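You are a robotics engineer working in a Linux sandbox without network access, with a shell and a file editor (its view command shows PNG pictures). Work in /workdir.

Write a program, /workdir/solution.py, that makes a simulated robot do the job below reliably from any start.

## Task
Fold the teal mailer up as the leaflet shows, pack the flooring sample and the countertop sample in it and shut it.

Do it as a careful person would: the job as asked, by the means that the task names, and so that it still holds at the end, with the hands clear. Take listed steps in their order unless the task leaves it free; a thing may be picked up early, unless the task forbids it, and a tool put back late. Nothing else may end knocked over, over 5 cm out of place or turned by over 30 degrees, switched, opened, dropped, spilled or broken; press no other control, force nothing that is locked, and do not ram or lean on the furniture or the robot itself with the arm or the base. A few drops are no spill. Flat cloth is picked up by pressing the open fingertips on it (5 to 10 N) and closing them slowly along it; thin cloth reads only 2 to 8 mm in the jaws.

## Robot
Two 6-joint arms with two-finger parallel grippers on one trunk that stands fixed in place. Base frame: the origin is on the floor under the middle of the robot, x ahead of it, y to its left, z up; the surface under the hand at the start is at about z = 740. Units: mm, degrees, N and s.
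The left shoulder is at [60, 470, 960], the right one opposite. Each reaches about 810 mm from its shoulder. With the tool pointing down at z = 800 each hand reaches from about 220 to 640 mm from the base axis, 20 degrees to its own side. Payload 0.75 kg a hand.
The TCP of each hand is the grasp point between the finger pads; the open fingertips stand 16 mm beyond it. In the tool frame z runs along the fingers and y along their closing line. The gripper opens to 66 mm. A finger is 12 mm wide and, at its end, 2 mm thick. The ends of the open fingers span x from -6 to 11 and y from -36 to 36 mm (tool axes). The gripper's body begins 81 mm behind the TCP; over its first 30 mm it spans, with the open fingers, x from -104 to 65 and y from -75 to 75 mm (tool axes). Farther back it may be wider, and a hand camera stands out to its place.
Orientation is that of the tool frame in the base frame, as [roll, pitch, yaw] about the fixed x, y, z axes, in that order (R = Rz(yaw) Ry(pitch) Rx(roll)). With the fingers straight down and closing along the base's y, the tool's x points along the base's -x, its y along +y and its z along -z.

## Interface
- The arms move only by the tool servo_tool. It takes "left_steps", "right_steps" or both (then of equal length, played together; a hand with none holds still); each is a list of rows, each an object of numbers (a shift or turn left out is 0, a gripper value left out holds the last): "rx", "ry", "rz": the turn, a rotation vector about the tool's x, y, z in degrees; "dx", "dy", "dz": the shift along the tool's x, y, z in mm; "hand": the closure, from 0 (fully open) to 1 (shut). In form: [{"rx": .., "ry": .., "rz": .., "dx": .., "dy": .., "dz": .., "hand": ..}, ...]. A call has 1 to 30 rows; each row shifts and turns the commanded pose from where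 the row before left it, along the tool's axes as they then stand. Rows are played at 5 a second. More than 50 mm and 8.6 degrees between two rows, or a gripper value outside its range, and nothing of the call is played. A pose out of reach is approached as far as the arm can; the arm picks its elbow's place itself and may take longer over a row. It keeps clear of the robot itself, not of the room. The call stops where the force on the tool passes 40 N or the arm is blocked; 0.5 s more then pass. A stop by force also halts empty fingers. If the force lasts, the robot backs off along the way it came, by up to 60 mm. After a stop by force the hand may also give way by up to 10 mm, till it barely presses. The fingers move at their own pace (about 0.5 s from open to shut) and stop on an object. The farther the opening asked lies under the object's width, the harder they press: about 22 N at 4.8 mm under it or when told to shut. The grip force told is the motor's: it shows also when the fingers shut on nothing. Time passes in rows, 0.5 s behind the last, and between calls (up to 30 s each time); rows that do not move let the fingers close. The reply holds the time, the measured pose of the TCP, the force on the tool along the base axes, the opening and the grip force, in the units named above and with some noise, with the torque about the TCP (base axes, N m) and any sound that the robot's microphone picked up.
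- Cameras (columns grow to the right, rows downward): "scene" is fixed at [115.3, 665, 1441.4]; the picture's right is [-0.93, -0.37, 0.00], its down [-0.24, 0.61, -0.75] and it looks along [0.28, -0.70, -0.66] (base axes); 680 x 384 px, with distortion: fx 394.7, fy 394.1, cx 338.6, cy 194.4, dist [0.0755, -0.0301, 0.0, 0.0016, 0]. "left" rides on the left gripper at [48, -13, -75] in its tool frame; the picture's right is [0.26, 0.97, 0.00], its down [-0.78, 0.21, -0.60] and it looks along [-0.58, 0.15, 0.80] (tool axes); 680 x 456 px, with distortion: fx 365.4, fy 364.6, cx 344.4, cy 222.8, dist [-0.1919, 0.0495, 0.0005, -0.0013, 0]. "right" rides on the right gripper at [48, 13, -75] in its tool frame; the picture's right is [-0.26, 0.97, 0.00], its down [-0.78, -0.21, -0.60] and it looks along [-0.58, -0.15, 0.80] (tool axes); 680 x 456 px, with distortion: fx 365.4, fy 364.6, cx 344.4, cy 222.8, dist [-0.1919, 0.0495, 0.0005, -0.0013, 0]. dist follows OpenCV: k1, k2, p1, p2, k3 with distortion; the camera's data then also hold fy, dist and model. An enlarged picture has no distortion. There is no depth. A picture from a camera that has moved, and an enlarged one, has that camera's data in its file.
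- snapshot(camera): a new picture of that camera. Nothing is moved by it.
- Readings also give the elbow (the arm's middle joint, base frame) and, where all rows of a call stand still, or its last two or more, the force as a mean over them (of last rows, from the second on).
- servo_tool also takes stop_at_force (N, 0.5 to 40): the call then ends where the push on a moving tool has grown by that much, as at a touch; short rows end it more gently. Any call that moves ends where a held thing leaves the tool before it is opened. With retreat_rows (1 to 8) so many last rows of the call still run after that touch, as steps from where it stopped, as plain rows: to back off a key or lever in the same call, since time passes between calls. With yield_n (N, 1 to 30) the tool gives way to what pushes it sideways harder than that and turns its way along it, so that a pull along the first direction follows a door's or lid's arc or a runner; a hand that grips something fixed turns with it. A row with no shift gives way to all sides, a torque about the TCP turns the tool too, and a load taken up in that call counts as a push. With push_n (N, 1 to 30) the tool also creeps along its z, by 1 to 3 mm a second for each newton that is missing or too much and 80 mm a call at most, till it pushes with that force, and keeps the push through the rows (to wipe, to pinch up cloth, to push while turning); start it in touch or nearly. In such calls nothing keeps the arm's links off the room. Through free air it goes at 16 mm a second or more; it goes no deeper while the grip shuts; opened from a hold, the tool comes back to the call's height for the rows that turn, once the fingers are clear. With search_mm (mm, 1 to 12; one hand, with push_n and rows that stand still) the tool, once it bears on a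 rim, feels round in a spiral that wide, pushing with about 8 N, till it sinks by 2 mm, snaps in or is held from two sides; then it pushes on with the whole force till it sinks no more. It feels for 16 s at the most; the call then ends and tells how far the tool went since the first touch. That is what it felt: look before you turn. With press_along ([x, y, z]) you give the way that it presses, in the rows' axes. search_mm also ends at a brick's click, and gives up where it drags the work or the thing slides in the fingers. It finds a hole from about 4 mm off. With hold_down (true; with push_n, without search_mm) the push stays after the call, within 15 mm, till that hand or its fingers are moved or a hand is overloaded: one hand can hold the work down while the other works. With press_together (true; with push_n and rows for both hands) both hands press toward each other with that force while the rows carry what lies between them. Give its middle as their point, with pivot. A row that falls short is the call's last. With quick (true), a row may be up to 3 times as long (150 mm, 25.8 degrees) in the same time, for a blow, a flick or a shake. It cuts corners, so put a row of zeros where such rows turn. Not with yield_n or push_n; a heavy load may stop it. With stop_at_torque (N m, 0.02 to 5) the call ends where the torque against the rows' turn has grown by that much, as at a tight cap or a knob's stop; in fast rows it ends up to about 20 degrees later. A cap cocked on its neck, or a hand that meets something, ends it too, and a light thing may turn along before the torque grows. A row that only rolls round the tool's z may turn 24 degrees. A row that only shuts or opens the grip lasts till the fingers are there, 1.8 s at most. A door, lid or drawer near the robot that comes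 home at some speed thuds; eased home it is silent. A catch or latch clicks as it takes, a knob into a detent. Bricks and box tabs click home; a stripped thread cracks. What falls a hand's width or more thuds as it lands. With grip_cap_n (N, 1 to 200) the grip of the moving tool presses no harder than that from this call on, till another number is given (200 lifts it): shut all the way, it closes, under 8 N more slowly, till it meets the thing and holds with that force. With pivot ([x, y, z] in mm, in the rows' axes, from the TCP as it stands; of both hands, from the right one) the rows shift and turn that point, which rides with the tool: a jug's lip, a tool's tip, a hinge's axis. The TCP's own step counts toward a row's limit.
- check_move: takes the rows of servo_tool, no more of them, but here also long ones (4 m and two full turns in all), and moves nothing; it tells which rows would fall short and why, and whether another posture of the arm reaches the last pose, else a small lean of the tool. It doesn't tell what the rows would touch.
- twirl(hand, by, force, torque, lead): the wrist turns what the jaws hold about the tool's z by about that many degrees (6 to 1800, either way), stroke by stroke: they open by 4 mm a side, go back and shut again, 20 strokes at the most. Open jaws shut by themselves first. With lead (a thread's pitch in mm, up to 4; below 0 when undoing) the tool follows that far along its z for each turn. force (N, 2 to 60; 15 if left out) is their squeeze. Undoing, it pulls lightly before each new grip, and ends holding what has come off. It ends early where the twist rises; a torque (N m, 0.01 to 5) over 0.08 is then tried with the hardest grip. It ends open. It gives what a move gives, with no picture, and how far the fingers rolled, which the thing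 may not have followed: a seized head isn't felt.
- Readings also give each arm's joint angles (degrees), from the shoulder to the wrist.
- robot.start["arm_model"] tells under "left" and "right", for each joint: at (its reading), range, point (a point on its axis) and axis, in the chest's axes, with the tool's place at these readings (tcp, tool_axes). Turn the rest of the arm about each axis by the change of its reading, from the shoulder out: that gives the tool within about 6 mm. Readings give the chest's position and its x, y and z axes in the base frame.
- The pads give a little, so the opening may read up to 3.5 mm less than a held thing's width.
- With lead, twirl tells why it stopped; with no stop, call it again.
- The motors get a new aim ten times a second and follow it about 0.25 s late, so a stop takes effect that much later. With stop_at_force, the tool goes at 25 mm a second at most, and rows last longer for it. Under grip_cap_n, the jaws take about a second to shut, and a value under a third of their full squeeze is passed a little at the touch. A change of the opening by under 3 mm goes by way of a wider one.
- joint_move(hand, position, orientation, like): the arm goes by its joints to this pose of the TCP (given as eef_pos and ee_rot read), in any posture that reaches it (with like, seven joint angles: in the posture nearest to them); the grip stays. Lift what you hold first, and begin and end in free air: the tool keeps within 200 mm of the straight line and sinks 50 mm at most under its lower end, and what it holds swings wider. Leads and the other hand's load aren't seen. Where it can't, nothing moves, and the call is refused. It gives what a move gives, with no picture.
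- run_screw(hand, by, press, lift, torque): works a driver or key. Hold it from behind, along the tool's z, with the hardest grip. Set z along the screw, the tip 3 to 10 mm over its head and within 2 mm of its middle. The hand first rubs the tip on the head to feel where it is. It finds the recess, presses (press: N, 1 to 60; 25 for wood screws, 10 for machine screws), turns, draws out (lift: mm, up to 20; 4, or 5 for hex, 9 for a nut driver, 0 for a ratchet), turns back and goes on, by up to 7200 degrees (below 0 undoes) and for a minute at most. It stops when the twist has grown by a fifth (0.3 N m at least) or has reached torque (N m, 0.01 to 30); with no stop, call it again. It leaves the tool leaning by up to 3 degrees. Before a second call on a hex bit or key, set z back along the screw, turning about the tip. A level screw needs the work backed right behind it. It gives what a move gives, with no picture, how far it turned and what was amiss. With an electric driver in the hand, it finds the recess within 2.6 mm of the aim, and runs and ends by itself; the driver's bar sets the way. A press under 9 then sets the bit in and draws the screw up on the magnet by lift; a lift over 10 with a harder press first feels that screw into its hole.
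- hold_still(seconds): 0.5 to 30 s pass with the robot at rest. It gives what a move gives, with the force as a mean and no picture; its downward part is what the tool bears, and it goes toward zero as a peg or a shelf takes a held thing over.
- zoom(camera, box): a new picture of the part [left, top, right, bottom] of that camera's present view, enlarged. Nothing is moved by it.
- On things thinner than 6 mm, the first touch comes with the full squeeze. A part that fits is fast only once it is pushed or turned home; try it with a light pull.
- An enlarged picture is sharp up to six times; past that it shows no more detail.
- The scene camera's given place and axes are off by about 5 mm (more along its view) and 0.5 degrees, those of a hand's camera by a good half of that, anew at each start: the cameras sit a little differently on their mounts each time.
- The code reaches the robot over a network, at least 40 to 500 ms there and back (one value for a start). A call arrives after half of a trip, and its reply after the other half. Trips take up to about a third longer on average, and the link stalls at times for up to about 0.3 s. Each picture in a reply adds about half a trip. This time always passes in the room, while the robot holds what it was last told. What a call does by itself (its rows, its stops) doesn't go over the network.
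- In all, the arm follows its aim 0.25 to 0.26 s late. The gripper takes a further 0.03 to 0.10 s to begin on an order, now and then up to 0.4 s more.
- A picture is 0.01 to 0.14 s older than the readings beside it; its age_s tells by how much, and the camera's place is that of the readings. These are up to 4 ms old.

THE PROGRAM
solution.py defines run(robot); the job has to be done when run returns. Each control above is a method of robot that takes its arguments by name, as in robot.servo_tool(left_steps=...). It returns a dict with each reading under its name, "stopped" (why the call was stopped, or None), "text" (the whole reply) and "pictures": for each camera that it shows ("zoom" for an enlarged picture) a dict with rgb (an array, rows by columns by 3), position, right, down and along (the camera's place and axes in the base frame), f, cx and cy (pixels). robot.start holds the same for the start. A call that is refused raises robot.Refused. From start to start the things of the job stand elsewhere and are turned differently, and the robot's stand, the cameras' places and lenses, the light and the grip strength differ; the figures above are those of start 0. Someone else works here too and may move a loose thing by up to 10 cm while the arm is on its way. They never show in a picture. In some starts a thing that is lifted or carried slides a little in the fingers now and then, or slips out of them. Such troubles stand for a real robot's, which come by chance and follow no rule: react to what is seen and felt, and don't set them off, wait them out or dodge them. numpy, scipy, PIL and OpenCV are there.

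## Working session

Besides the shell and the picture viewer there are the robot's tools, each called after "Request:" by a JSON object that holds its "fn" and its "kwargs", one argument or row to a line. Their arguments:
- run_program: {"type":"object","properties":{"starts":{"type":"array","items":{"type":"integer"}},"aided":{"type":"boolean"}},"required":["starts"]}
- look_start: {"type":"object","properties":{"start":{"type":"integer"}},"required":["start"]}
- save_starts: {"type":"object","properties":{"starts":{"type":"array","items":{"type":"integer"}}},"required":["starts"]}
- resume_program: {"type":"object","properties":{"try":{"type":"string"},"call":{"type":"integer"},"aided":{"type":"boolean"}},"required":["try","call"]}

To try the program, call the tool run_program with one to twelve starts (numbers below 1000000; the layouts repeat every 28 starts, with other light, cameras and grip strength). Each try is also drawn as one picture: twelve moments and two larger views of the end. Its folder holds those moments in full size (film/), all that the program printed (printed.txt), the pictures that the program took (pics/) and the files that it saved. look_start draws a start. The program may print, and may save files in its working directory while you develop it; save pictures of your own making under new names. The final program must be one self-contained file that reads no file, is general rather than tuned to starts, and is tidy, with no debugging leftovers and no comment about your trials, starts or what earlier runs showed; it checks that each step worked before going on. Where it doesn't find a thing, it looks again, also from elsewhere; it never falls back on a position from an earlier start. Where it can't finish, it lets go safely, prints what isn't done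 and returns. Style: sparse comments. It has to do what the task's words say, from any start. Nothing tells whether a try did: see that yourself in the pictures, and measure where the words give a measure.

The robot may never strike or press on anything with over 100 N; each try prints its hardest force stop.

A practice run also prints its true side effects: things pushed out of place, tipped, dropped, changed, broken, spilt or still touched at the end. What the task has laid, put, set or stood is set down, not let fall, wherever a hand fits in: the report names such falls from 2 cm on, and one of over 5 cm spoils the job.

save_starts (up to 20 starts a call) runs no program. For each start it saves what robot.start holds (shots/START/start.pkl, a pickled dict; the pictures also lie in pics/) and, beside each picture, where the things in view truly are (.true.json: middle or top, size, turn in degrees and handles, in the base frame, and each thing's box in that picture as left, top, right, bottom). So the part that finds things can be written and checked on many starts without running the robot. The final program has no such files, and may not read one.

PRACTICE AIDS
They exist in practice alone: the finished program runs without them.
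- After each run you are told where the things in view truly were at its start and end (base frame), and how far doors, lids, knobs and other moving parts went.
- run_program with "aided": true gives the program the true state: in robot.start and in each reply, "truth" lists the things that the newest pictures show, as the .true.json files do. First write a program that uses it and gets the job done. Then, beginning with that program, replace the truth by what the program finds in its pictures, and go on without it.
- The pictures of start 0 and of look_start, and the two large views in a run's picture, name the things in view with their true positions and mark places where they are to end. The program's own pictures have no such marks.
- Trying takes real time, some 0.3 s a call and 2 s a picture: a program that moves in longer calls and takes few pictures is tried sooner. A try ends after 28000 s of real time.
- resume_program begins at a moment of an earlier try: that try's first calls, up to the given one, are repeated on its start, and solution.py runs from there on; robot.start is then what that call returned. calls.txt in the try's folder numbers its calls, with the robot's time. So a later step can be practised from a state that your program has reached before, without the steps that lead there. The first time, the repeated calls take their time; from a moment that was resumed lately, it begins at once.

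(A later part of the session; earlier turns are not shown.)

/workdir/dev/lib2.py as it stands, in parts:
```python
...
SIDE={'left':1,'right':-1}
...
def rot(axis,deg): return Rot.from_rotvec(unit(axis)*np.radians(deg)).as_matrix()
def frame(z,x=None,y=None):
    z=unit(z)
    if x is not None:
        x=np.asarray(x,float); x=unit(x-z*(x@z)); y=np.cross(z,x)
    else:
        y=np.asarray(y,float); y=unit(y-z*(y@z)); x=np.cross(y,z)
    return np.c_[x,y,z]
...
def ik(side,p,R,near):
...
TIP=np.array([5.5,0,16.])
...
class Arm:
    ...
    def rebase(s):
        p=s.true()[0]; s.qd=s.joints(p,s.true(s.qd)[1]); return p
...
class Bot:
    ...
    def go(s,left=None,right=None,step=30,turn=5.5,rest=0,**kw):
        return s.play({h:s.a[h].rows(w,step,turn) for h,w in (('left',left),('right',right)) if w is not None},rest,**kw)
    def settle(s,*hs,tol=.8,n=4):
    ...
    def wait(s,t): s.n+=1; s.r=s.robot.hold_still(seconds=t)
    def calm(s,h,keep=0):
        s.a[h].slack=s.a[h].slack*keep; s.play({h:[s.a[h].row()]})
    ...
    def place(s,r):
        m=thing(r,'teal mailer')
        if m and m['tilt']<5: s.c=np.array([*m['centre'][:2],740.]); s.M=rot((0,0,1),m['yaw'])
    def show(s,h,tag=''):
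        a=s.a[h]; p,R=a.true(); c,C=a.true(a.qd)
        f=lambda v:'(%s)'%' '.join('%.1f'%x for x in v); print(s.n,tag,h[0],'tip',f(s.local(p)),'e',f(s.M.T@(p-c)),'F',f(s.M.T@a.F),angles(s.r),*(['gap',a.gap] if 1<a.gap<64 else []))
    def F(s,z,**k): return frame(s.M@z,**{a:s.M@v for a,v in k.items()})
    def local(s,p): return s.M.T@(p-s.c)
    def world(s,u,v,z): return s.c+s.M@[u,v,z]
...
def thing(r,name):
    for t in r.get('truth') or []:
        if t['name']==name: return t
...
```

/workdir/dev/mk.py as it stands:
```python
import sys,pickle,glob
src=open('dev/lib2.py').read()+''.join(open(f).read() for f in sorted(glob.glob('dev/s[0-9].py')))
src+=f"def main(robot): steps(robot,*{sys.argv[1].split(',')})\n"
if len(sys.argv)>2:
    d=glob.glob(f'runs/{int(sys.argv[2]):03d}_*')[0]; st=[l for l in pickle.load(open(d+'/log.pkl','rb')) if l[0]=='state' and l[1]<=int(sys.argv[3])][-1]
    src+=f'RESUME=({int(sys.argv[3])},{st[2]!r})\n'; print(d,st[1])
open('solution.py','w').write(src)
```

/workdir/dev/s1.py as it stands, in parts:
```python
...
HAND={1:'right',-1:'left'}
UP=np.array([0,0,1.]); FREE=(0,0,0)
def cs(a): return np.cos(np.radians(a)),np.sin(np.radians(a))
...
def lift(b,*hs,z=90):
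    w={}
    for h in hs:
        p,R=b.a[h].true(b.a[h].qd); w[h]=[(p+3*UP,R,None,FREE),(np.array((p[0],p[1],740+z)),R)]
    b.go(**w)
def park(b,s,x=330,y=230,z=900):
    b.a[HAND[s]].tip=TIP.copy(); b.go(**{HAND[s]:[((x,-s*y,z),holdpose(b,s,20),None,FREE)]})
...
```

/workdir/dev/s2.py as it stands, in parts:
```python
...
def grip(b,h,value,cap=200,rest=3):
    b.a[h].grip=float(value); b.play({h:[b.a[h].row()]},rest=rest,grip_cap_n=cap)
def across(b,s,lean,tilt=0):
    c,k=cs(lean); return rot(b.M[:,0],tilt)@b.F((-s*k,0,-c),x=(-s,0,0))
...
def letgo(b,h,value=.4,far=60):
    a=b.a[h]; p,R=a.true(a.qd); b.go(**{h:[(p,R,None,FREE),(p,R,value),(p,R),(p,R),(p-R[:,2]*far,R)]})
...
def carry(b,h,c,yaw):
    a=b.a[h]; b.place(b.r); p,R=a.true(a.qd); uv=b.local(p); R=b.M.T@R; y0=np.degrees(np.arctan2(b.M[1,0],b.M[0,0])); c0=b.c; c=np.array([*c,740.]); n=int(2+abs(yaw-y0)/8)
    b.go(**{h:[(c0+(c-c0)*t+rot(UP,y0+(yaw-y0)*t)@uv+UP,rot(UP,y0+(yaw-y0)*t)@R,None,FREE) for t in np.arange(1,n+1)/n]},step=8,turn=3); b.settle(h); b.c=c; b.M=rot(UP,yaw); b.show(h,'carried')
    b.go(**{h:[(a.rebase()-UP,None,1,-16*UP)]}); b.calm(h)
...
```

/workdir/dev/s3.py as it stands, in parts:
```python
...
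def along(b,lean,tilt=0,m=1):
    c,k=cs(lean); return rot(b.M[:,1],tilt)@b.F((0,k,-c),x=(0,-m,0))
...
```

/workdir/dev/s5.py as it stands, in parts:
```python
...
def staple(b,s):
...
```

Request:
{"fn": "resume_program", "kwargs": {
  "try": "064_start4",
  "call": 196,
  "aided": true
}}

```text
start 4: the program ran to its end; ended at 580 s after 49 calls; force stops 0; side effects: none; picture: runs/073_start4/film.png
truly, at the start (base frame, mm): teal mailer middle [339.0, 38.0, 741.0], turned -89.0 degrees; flooring sample middle [428.0, -337.0, 748.0], turned 99.0 degrees; teal mailer inside top [343.0, 38.0, 743.0], turned -89.0 degrees; countertop sample middle [332.0, 350.0, 748.0], turned 54.0 degrees; teal mailer left back ear middle [425.0, 155.0, 741.0], turned to 0.0 degrees (shut 90.0, open 0.0); teal mailer left wall top middle [337.0, 200.0, 741.0], turned to 0.0 degrees (shut 90.0, open 0.0); teal mailer left inner wall middle [336.0, 235.0, 741.0], turned to 0.0 degrees (shut 90.0, open 0.0); teal mailer left outer wall middle [337.0, 164.0, 741.0], turned to -0.0 degrees (shut 90.0, open 0.0); teal mailer left lid wing middle [514.0, 147.0, 741.0], turned to 0.0 degrees (shut 90.0, open 0.0); teal mailer right wall top middle [341.0, -124.0, 741.0], turned to 0.0 degrees (shut 90.0, open 0.0); teal mailer back wall middle [428.0, 40.0, 741.0], turned to -0.0 degrees (shut 90.0, open 0.0); teal mailer right outer wall middle [341.0, -88.0, 741.0], turned to -0.0 degrees (shut 90.0, open 0.0); teal mailer right inner wall middle [342.0, -159.0, 741.0], turned to 0.0 degrees (shut 90.0, open 0.0); teal mailer left front ear middle [250.0, 152.0, 741.0], turned to -0.0 degrees (shut 90.0, open 0.0); teal mailer lid middle [515.0, 41.0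, 741.0], turned to -0.0 degrees (shut 90.0, open 0.0); teal mailer right front ear middle [253.0, -78.0, 741.0], turned to -0.0 degrees (shut 90.0, open 0.0)
truly, at the end (base frame, mm): teal mailer middle [308.0, -20.0, 741.0], turned -106.0 degrees; flooring sample middle [428.0, -337.0, 748.0], turned 99.0 degrees; teal mailer inside top [312.0, -21.0, 743.0], turned -106.0 degrees; countertop sample middle [332.0, 350.0, 748.0], turned 54.0 degrees; teal mailer left wall top middle [332.0, 67.0, 806.0], turned to 93.7 degrees (shut 90.0, open 0.0); teal mailer right wall top middle [284.0, -107.0, 806.0], turned to 93.6 degrees (shut 90.0, open 0.0); teal mailer left inner wall middle [331.0, 63.0, 774.0], turned to 85.7 degrees (shut 90.0, open 0.0); teal mailer left outer wall middle [333.0, 70.0, 774.0], turned to 89.6 degrees (shut 90.0, open 0.0); teal mailer left front ear middle [302.0, 75.0, 773.0], turned to 89.5 degrees (shut 90.0, open 0.0); teal mailer left back ear middle [365.0, 58.0, 775.0], turned to 89.5 degrees (shut 90.0, open 0.0); teal mailer right outer wall middle [283.0, -110.0, 774.0], turned to 89.6 degrees (shut 90.0, open 0.0); teal mailer right inner wall middle [285.0, -103.0, 774.0], turned to 85.7 degrees (shut 90.0, open 0.0); teal mailer left lid wing middle [428.0, 57.0, 851.0], turned to 0.3 degrees (shut 90.0, open 0.0); teal mailer right lid wing middle [371.0, -148.0, 851.0], turned to 0.3 degrees (shut 90.0, open 0.0); teal mailer right back ear middle [317.0, -116.0, 775.0], turned to 89.5 degrees (shut 90.0, open 0.0); teal mailer front wall middle [254.0, -5.0, 774.0], turned to 90.2 degrees (shut 90.0, open 0.0)
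truly, parts that move: teal mailer left back ear turns from 90 (shut) to 0 (open) degrees: 0 at the start, 0 to 93.1 on the way, 89.5 at the end; teal mailer left wall top turns from 90 (shut) to 0 (open) degrees: 0 at the start, 0 to 95.6 on the way, 93.7 at the end; teal mailer left inner wall turns from 90 (shut) to 0 (open) degrees: 0 at the start, -0.1 to 104.4 on the way, 85.7 at the end; teal mailer left outer wall turns from 90 (shut) to 0 (open) degrees: -0 at the start, -0 to 90.3 on the way, 89.6 at the end; teal mailer left lid wing turns from 90 (shut) to 0 (open) degrees: 0 at the start, 0 to 0.4 on the way, 0.3 at the end; teal mailer right wall top turns from 90 (shut) to 0 (open) degrees: 0 at the start, 0 to 98.8 on the way, 93.6 at the end; teal mailer back wall turns from 90 (shut) to 0 (open) degrees: -0 at the start, -0 to 92.4 on the way, 85.2 at the end; teal mailer right outer wall turns from 90 (shut) to 0 (open) degrees: -0 at the start, -0 to 90.5 on the way, 89.6 at the end
3.9 4.0 5.8) M306,26,741/-75/0 bw=89 lbe=88 lfe=101 rbe=90 rfe=90 riw=86 row=90 rwt=95 gap 9.3
223 carried r tip (88.5 8.0 27.4) e (0.3 0.4 -0.6) F (8.0 -1.6 1.7) M307,-16,746/-105/3 bw=85 fw=90 l=-32 lbe=88 lfe=100 rbe=90 rfe=90 riw=86 row=90 rwt=95 tf=-1 gap 8.4
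== p1L from call 225
226 start l tip (-214.5 -9.9 26.6) e (0.2 -1.9 -1.6) F (-1.1 -5.5 2.9) M307,-16,746/-105/3 bw=85 fw=90 l=-32 rbe=90 rfe=90 riw=86 row=90 rwt=95
227 lift l tip (-194.6 -9.1 25.8) e (-0.9 -1.1 -1.3) F (-1.4 -5.0 3.0) M307,-16,746/-105/3 bw=85 fw=90 lbe=88 rbe=90 rfe=90 riw=86 row=90 rwt=95
228 lift l tip (-166.9 -9.9 83.0) e (-1.4 -1.9 -2.8) F (-1.8 -0.1 -6.7) M307,-16,748/-105/4 bw=85 lbe=88 lfe=100 liw=8 low=16 lwt=9 rbe=90 rfe=90 riw=86 row=90 rwt=95
229 lift l tip (-105.5 -8.0 126.8) e (-1.1 -0.0 -1.1) F (-0.9 -1.2 -3.6) M307,-16,748/-105/4 bw=85 lbe=88 lfe=100 liw=5 low=61 lwt=6 rbe=90 rfe=90 riw=86 row=90 rwt=95
230 lift l tip (-68.9 -8.4 131.0) e (-0.9 -0.4 -2.1) F (-4.3 -5.5 2.2) M307,-17,748/-105/4 bw=85 lbe=89 lfe=100 liw=4 low=84 lwt=5 rbe=90 rfe=90 riw=86 row=90 rwt=95
232 up l tip (-210.8 -10.4 108.7) e (-1.1 -2.4 -2.3) F (1.3 5.6 -4.2) M307,-17,747/-105/4 bw=85 fw=90 l=-32 liw=1 low=45 lwt=1 rbe=90 rfe=90 riw=86 row=90 rwt=95
== p2L from call 232
233 round l tip (-214.6 -10.7 58.0) e (-1.4 -2.7 -2.1) F (-0.7 1.2 3.3) M307,-17,747/-105/4 bw=85 fw=90 l=-32 liw=1 low=45 lwt=1 rbe=90 rfe=90 riw=86 row=90 rwt=95 gap 20.1
234 over l tip (-116.7 -7.9 90.2) e (-1.5 0.1 -2.0) F (-4.5 -6.1 1.2) M307,-17,747/-105/4 bw=85 lbe=89 lfe=100 liw=3 low=84 lwt=3 rbe=90 rfe=90 riw=86 row=90 rwt=95 gap 41.5
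== stL from call 234
235 ang [88.6 95.6 44.4] tab [45.9 18. ] gap 28.1 grip 3.8 tip [-79.4  -7.3  42.4] bw 85.2
236 ang [88.6 94.5 48.6] tab [48.5 15.9] gap 28.1 grip 0.5 tip [-79.4  -7.3  42.4] bw 85.1
237 ang [89.1 78.1 91.5] tab [75.2  5.2] gap 16.9 grip 13.7 tip [-84.   -6.6  23.8] bw 85.2
238 ang [ 89.8  75.9 104.4] tab [87.1  4.2] gap 8.7 grip 12.8 tip [-88.4  -5.8  22.5] bw 85.2
  !! 239 None ['heard: click, click']
239 ang [89.7 82.2 98.1] tab [87.   3.4] gap 11.1 grip 1.0 tip [-89.   -2.7   8.2] bw 85.2
243 ang [89.9 94.7 85.7] tab [87.1  2. ] gap 0.0 grip 18.0 tip [-85.4  -4.5  67.2] bw 85.2
244 ang [89.6 93.7 85.7] tab [85.9  2.1] gap 0.0 grip 18.3 tip [-85.3  -4.7  83. ] bw 85.2
245 free r tip (92.2 -8.2 115.2) e (-1.4 -1.4 -0.1) F (1.0 1.0 -5.3) M308,-20,741/-106/0 fw=90 lbe=90 lfe=90 liw=86 low=90 lwt=94 rbe=90 rfe=90 riw=86 row=90 rwt=94 gap 26.4
== end 245
real 159
```

```bash
cd /workdir; head -22 runs/073_start4/printed.txt
```

```text
== stR from call 196
200 eased l tip (-91.1 25.5 44.2) e (-0.8 -0.0 -0.1) F (-2.9 -1.2 4.9) M303,26,741/-75/0 bw=89 lbe=89 lfe=101 rbe=102 rfe=100 riw=14 row=85 rwt=3 gap 2.2
201 ang [90.5 98.8 32.1] tab [38.1 23.1] gap 31.2 grip 1.5 tip [79.1 -7.5 43.7] bw 88.7
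202 ang [89.6 98.  39.1] tab [43.2 19. ] gap 31.2 grip 1.3 tip [79.1 -7.5 43.7] bw 88.8
203 ang [89.  84.1 82.7] tab [72.1  5.3] gap 18.6 grip 21.7 tip [84.  -7.5 22.1] bw 88.9
204 ang [ 89.8  75.8 104.4] tab [87.   4.2] gap 8.8 grip 11.6 tip [88.8 -5.8 21.2] bw 88.6
  !! 205 None ['heard: click, click']
205 ang [89.6 81.3 98. ] tab [85.9  3.6] gap 11.5 grip 0.4 tip [88.4 -0.8  9.3] bw 88.7
209 ang [89.6 94.9 85.4] tab [87.  2.] gap 0.0 grip 16.5 tip [86.3 -5.7 64.6] bw 88.7
210 ang [89.6 94.9 85.4] tab [87.  2.] gap 0.0 grip 17.2 tip [87.7 -5.7 79.1] bw 88.7
== swap from call 210
216 wallgrip r tip (89.1 4.7 26.2) e (-0.1 -1.1 -0.8) F (-3.9 4.0 5.8) M306,26,741/-75/0 bw=89 lbe=88 lfe=101 rbe=90 rfe=90 riw=86 row=90 rwt=95 gap 9.3
223 carried r tip (88.5 8.0 27.4) e (0.3 0.4 -0.6) F (8.0 -1.6 1.7) M307,-16,746/-105/3 bw=85 fw=90 l=-32 lbe=88 lfe=100 rbe=90 rfe=90 riw=86 row=90 rwt=95 tf=-1 gap 8.4
== p1L from call 225
226 start l tip (-214.5 -9.9 26.6) e (0.2 -1.9 -1.6) F (-1.1 -5.5 2.9) M307,-16,746/-105/3 bw=85 fw=90 l=-32 rbe=90 rfe=90 riw=86 row=90 rwt=95
227 lift l tip (-194.6 -9.1 25.8) e (-0.9 -1.1 -1.3) F (-1.4 -5.0 3.0) M307,-16,746/-105/3 bw=85 fw=90 lbe=88 rbe=90 rfe=90 riw=86 row=90 rwt=95
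228 lift l tip (-166.9 -9.9 83.0) e (-1.4 -1.9 -2.8) F (-1.8 -0.1 -6.7) M307,-16,748/-105/4 bw=85 lbe=88 lfe=100 liw=8 low=16 lwt=9 rbe=90 rfe=90 riw=86 row=90 rwt=95
229 lift l tip (-105.5 -8.0 126.8) e (-1.1 -0.0 -1.1) F (-0.9 -1.2 -3.6) M307,-16,748/-105/4 bw=85 lbe=88 lfe=100 liw=5 low=61 lwt=6 rbe=90 rfe=90 riw=86 row=90 rwt=95
230 lift l tip (-68.9 -8.4 131.0) e (-0.9 -0.4 -2.1) F (-4.3 -5.5 2.2) M307,-17,748/-105/4 bw=85 lbe=89 lfe=100 liw=4 low=84 lwt=5 rbe=90 rfe=90 riw=86 row=90 rwt=95
232 up l tip (-210.8 -10.4 108.7) e (-1.1 -2.4 -2.3) F (1.3 5.6 -4.2) M307,-17,747/-105/4 bw=85 fw=90 l=-32 liw=1 low=45 lwt=1 rbe=90 rfe=90 riw=86 row=90 rwt=95
== p2L from call 232
233 round l tip (-214.6 -10.7 58.0) e (-1.4 -2.7 -2.1) F (-0.7 1.2 3.3) M307,-17,747/-105/4 bw=85 fw=90 l=-32 liw=1 low=45 lwt=1 rbe=90 rfe=90 riw=86 row=90 rwt=95 gap 20.1
```

View /workdir/runs/073_start4/film.png

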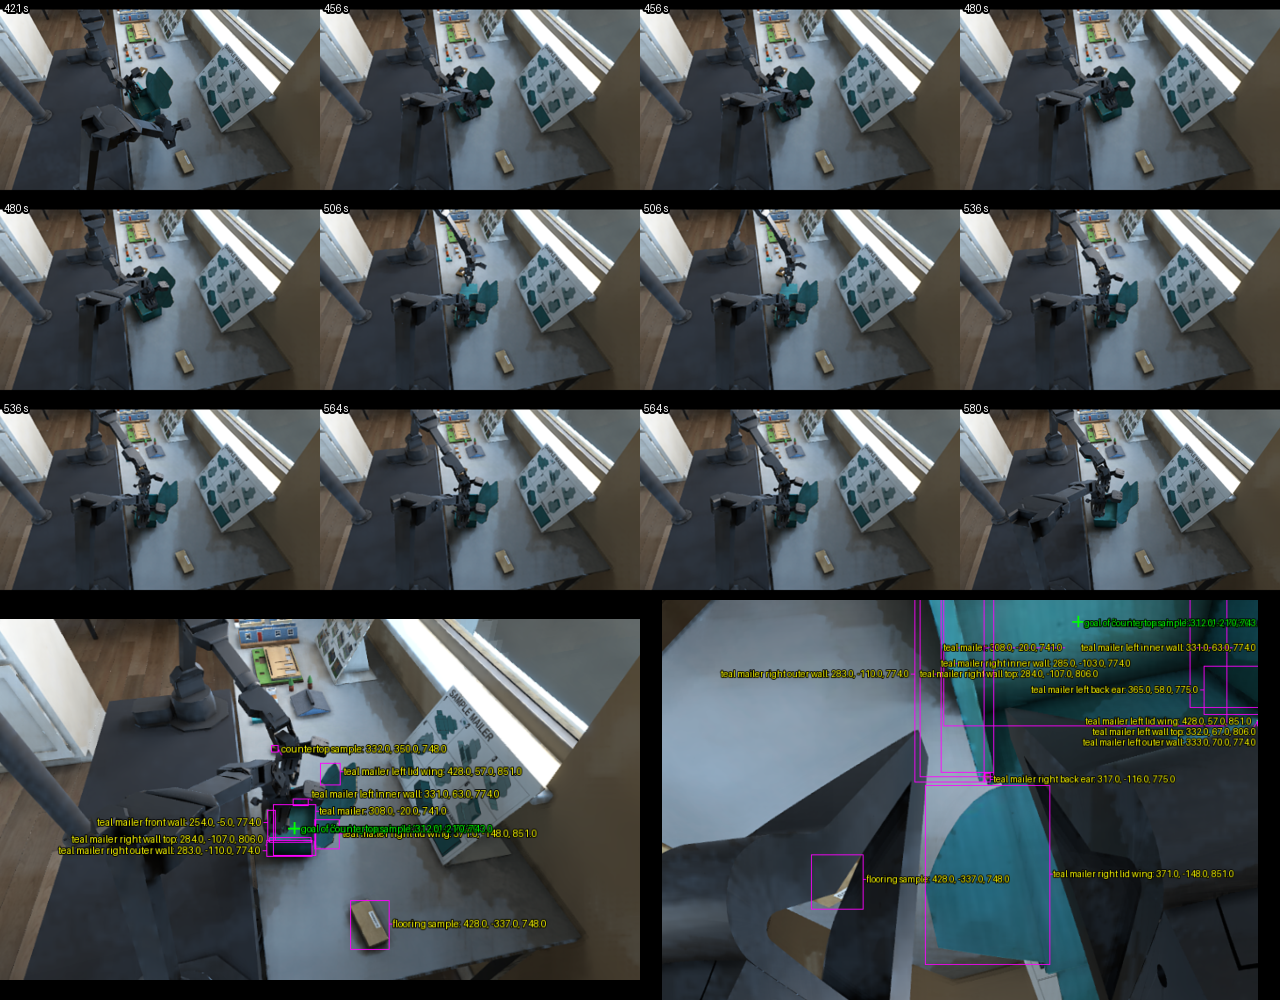

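```bash
cd /workdir
cat > dev/s6.py <<'E'
def s_home(b): carry(b,'right',(335,0),-90); letgo(b,'right',.6,90); park(b,-1,300,300); b.place(b.r)
def reachable(b,h,p,options):
    a=b.a[h]; return min(options,key=lambda R:abs(ik(h,p-R@a.tip,R,np.array([40,30,70,0,60,0.]))[5]-40))
def pack(b,name,h,z,size):
    a=b.a[h]; a.tip=TIP.copy(); t=thing(b.r,name) or dict(centre={'right':(428,-337),'left':(332,350)}[h],yaw={'right':99,'left':54}[h]); P=np.array([*t['centre'][:2],740+b.z[h]+7])
    R=reachable(b,h,P,[frame(-UP,x=rot(UP,t['yaw']+k)@(1,0,0)) for k in (0,180)])
    b.go(**{h:[(P+150*UP,R,0,FREE),(P+25*UP,R)]}); b.settle(h,n=2); b.go(**{h:[(P,R)]},step=8); grip(b,h,1); b.show(h,'grasp')
    b.place(b.r); Q=b.world(0,4,b.z[h]+z+7); R=b.F(-UP,x=(SIDE[h],0,0)); R=rot(UP,0)@R
    b.go(**{h:[(P+130*UP,None),(Q*[1,1,0]+870*UP,R),(Q*[1,1,0]+830*UP,R)]},step=20); b.settle(h,n=2); b.show(h,'over')
    b.go(**{h:[(Q-3*UP,R)]},step=7,rest=2); b.show(h,'down')
    b.go(**{h:[(Q,R),(Q,R,1-(size+6)/66),(Q,R),(Q,R),(Q+100*UP,R)]},step=15); t=thing(b.r,name); print(t and (b.local(np.array(t['centre'])),t['yaw'],t['size']))
    park(b,-SIDE[h],300,300)
def s_pack(b): pack(b,'flooring sample','right',3,48); pack(b,'countertop sample','left',19,52)
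def lidaxes(b,t):
    c,k=cs(t); return b.M@(0,-k,c),b.M@(0,-c,-k)
def onlid(b,t,u,r,n=0):
    e,f=lidaxes(b,t); return b.world(u,62,66.5+b.z['right'])+r*e+n*f
def ontuck(b,t,bend,u,d,n=0):
    e,f=lidaxes(b,t+bend); return onlid(b,t,u,109.2)+d*e+n*f
def tuck(b,s,start=-35,m=1):
    b.place(b.r); h=HAND[s]; a=b.a[h]; a.tip=TIP.copy(); c,k=cs(72)
    def at(t,bend,out=0):
        e=lidaxes(b,t+bend)[0]; z=-c*e-k*s*b.M[:,0]; return ontuck(b,t,bend,s*52,36)-out*z,frame(z,x=m*e)
    b.go(**{h:[(*at(start,0,75),0,FREE),at(start,0)]}); grip(b,h,1); b.show(h,'tuck')
    b.go(**{h:[at(t,bend) for t,bend in zip(np.linspace(start,-5,9),np.linspace(0,112,9))]},step=6,turn=4); b.show(h,'bent'); b.wait(6)
    b.go(**{h:[at(-5,95),at(-5,80),at(-5,68),(*at(-5,68),.4),at(-5,68),at(-5,68,75)]},step=15); b.show(h,'off')
def s_tuck(b): tuck(b,1)
def wing(b,s,m=1):
    b.place(b.r); h=HAND[s]; a=b.a[h]; a.tip=TIP.copy(); e,f=lidaxes(b,-5); c,k=cs(60); R=frame(-c*e-k*s*b.M[:,0],x=m*e)
    def at(t,gap=66,r=42,out=0):
        u,n=r*np.array(cs(t)); return onlid(b,-5,s*(81.8+u),56,n+2-gap/2)-out*R[:,2],R,1-gap/66
    b.go(**{h:[(*at(-45,66,42,70),FREE),at(-45)]})
    for ts in ((-25,-5,15,30,45),(60,75,90,105),(120,135)):
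        b.go(**{h:[at(t,66 if t<95 else 42*cs(t)[1]+12) for t in ts]},step=10); b.show(h,'wing')
    b.go(**{h:[at(150,24,38),at(165,12,35),(at(180,0,33)[0],R,1)]},rest=25); b.show(h,'pinch')
    b.go(**{h:[at(160,22,36),at(140,42),at(120,55),at(100,62),at(85,66,42,70)]},step=15); b.show(h,'done')
def fronthold(b,s):
    h=HAND[s]; b.place(b.r); b.a[h].tip=TIP.copy(); R=across(b,s,20,4); P=b.world(s*10,-56.6,b.z[h]+42)
    b.go(**{h:[(P+75*UP+b.M@(s*40,-10,0),R,.55,FREE),(P-R[:,2]*40,R),(P,R)]}); grip(b,h,1)
    b.go(**{h:[(b.a[h].rebase(),None,1,-16*UP)]}); b.calm(h); b.show(h,'front')
def s_wingR(b): fronthold(b,-1); wing(b,1); letgo(b,'left',.55,70); park(b,-1,300,300)
def s_wingL(b): fronthold(b,1); wing(b,-1); letgo(b,'right',.55,70)
def shut(b,s):
    b.place(b.r); h=HAND[s]; o=HAND[-s]; b.a[h].tip=TIP.copy(); u=s*15; side=rot(b.M[:,1],s*15)
    def at(t,bend,off=0):
        P=ontuck(b,t,bend,u,38,-2.5-off); D=b.M.T@(onlid(b,t,u,87,-4)-P); lean=max(-5,np.degrees(np.arctan2(D[2],D[1]))); gap=66 if lean==-5 else min(66,np.linalg.norm(D)); c,k=cs(lean)
        return P+b.M@(0,c,k)*gap/2,side@across(b,s,0,lean),1-gap/66
    b.go(**{h:[(b.world(s*60,-60,235),at(0,66)[1],0,FREE),(at(-5,66)[0]+30*UP,None),at(-5,66,4)]})
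    b.go(**{h:[at(t,np.interp(t,(0,45),(68,80))) for t in np.linspace(0,45,6)]},step=7); b.show(h,'lid')
    R=rot(b.M[:,0],-22)@rot(b.M[:,1],-s*25)@along(b,0,0,-1); P=b.world(-s*15,62+6,b.z[o]+42)
    b.go(**{o:[(P+b.M@(-s*130,40,60),R,0,FREE),(P+b.M@(0,25,10),R),(P,R)]}); b.show(o,'stop')
    for way in ([(48,92),(52,108)],[(58,109),(65,108)]):
        b.go(**{h:[at(*k) for k in way]},step=4); b.show(h,'tuck')
    def press(t,lean,gap):
        c,k=cs(lean); return onlid(b,t,u,90,-2)-b.M@(0,c,k)*gap/2,side@across(b,s,0,lean),1-gap/66
    b.go(**{h:[press(70,25,55),press(80,8,66),press(90,0,66)]},step=4); b.show(h,'down')
    b.press(h,-8*UP); b.show(h,'pressed'); b.wait(8); lift(b,h,o,z=140); b.show(h,'off'); b.wait(15); b.show(h,'later')
def s_shut(b): shut(b,1)
E
cat >> dev/s5.py <<'E'
def s_stL0(b): staple(b,-1)
E
python3 dev/mk.py home,pack,tuck,wingR,wingL,shut 73 244; python3 dev/dry.py dragC,raise,lid,p1R,p2R,stR,swap,p1L,p2L,stL0,home,pack,tuck,wingR,wingL,shut | tail -6
```

```text
runs/073_start4 244
home calls 70 75 5s hands=27@74
pack calls 75 89 38s 
tuck calls 89 95 24s 
wingR calls 95 107 25s 
wingL calls 107 118 21s rplate=14@110
shut calls 118 133 71s rlim6=1@123 rplate=7@126
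```

```bash
cd /workdir && wc -l dev/*.py && ls runs | tail -5
```

```text
    8 dev/a1.py
   12 dev/a2.py
   18 dev/a3.py
   19 dev/a4.py
   22 dev/a5.py
   14 dev/a6.py
    8 dev/a7.py
   20 dev/a8.py
   12 dev/a9.py
   20 dev/b1.py
   22 dev/b2.py
   12 dev/b3.py
    9 dev/c1.py
   20 dev/c2.py
   12 dev/c3.py
   25 dev/c4.py
   52 dev/dry.py
   23 dev/e1.py
   15 dev/e10.py
   16 dev/e11.py
   19 dev/e2.py
   13 dev/e3.py
   14 dev/e4.py
   16 dev/e5.py
   14 dev/e5b.py
   12 dev/e6.py
   14 dev/e7.py
   14 dev/e8.py
    6 dev/e9.py
   89 dev/geo.py
   54 dev/lib0.py
  144 dev/lib1.py
  177 dev/lib2.py
   11 dev/lp.py
    7 dev/mk.py
   12 dev/mont.py
   16 dev/ov.py
   28 dev/p1.py
   11 dev/q.py
  104 dev/s1.py
   30 dev/s2.py
   20 dev/s3.py
    6 dev/s4.py
   67 dev/s5.py
   58 dev/s6.py
    5 dev/s9.py
   11 dev/t1.py
 1331 total
069_start4
070_start4
071_start4
072_start4
073_start4
```

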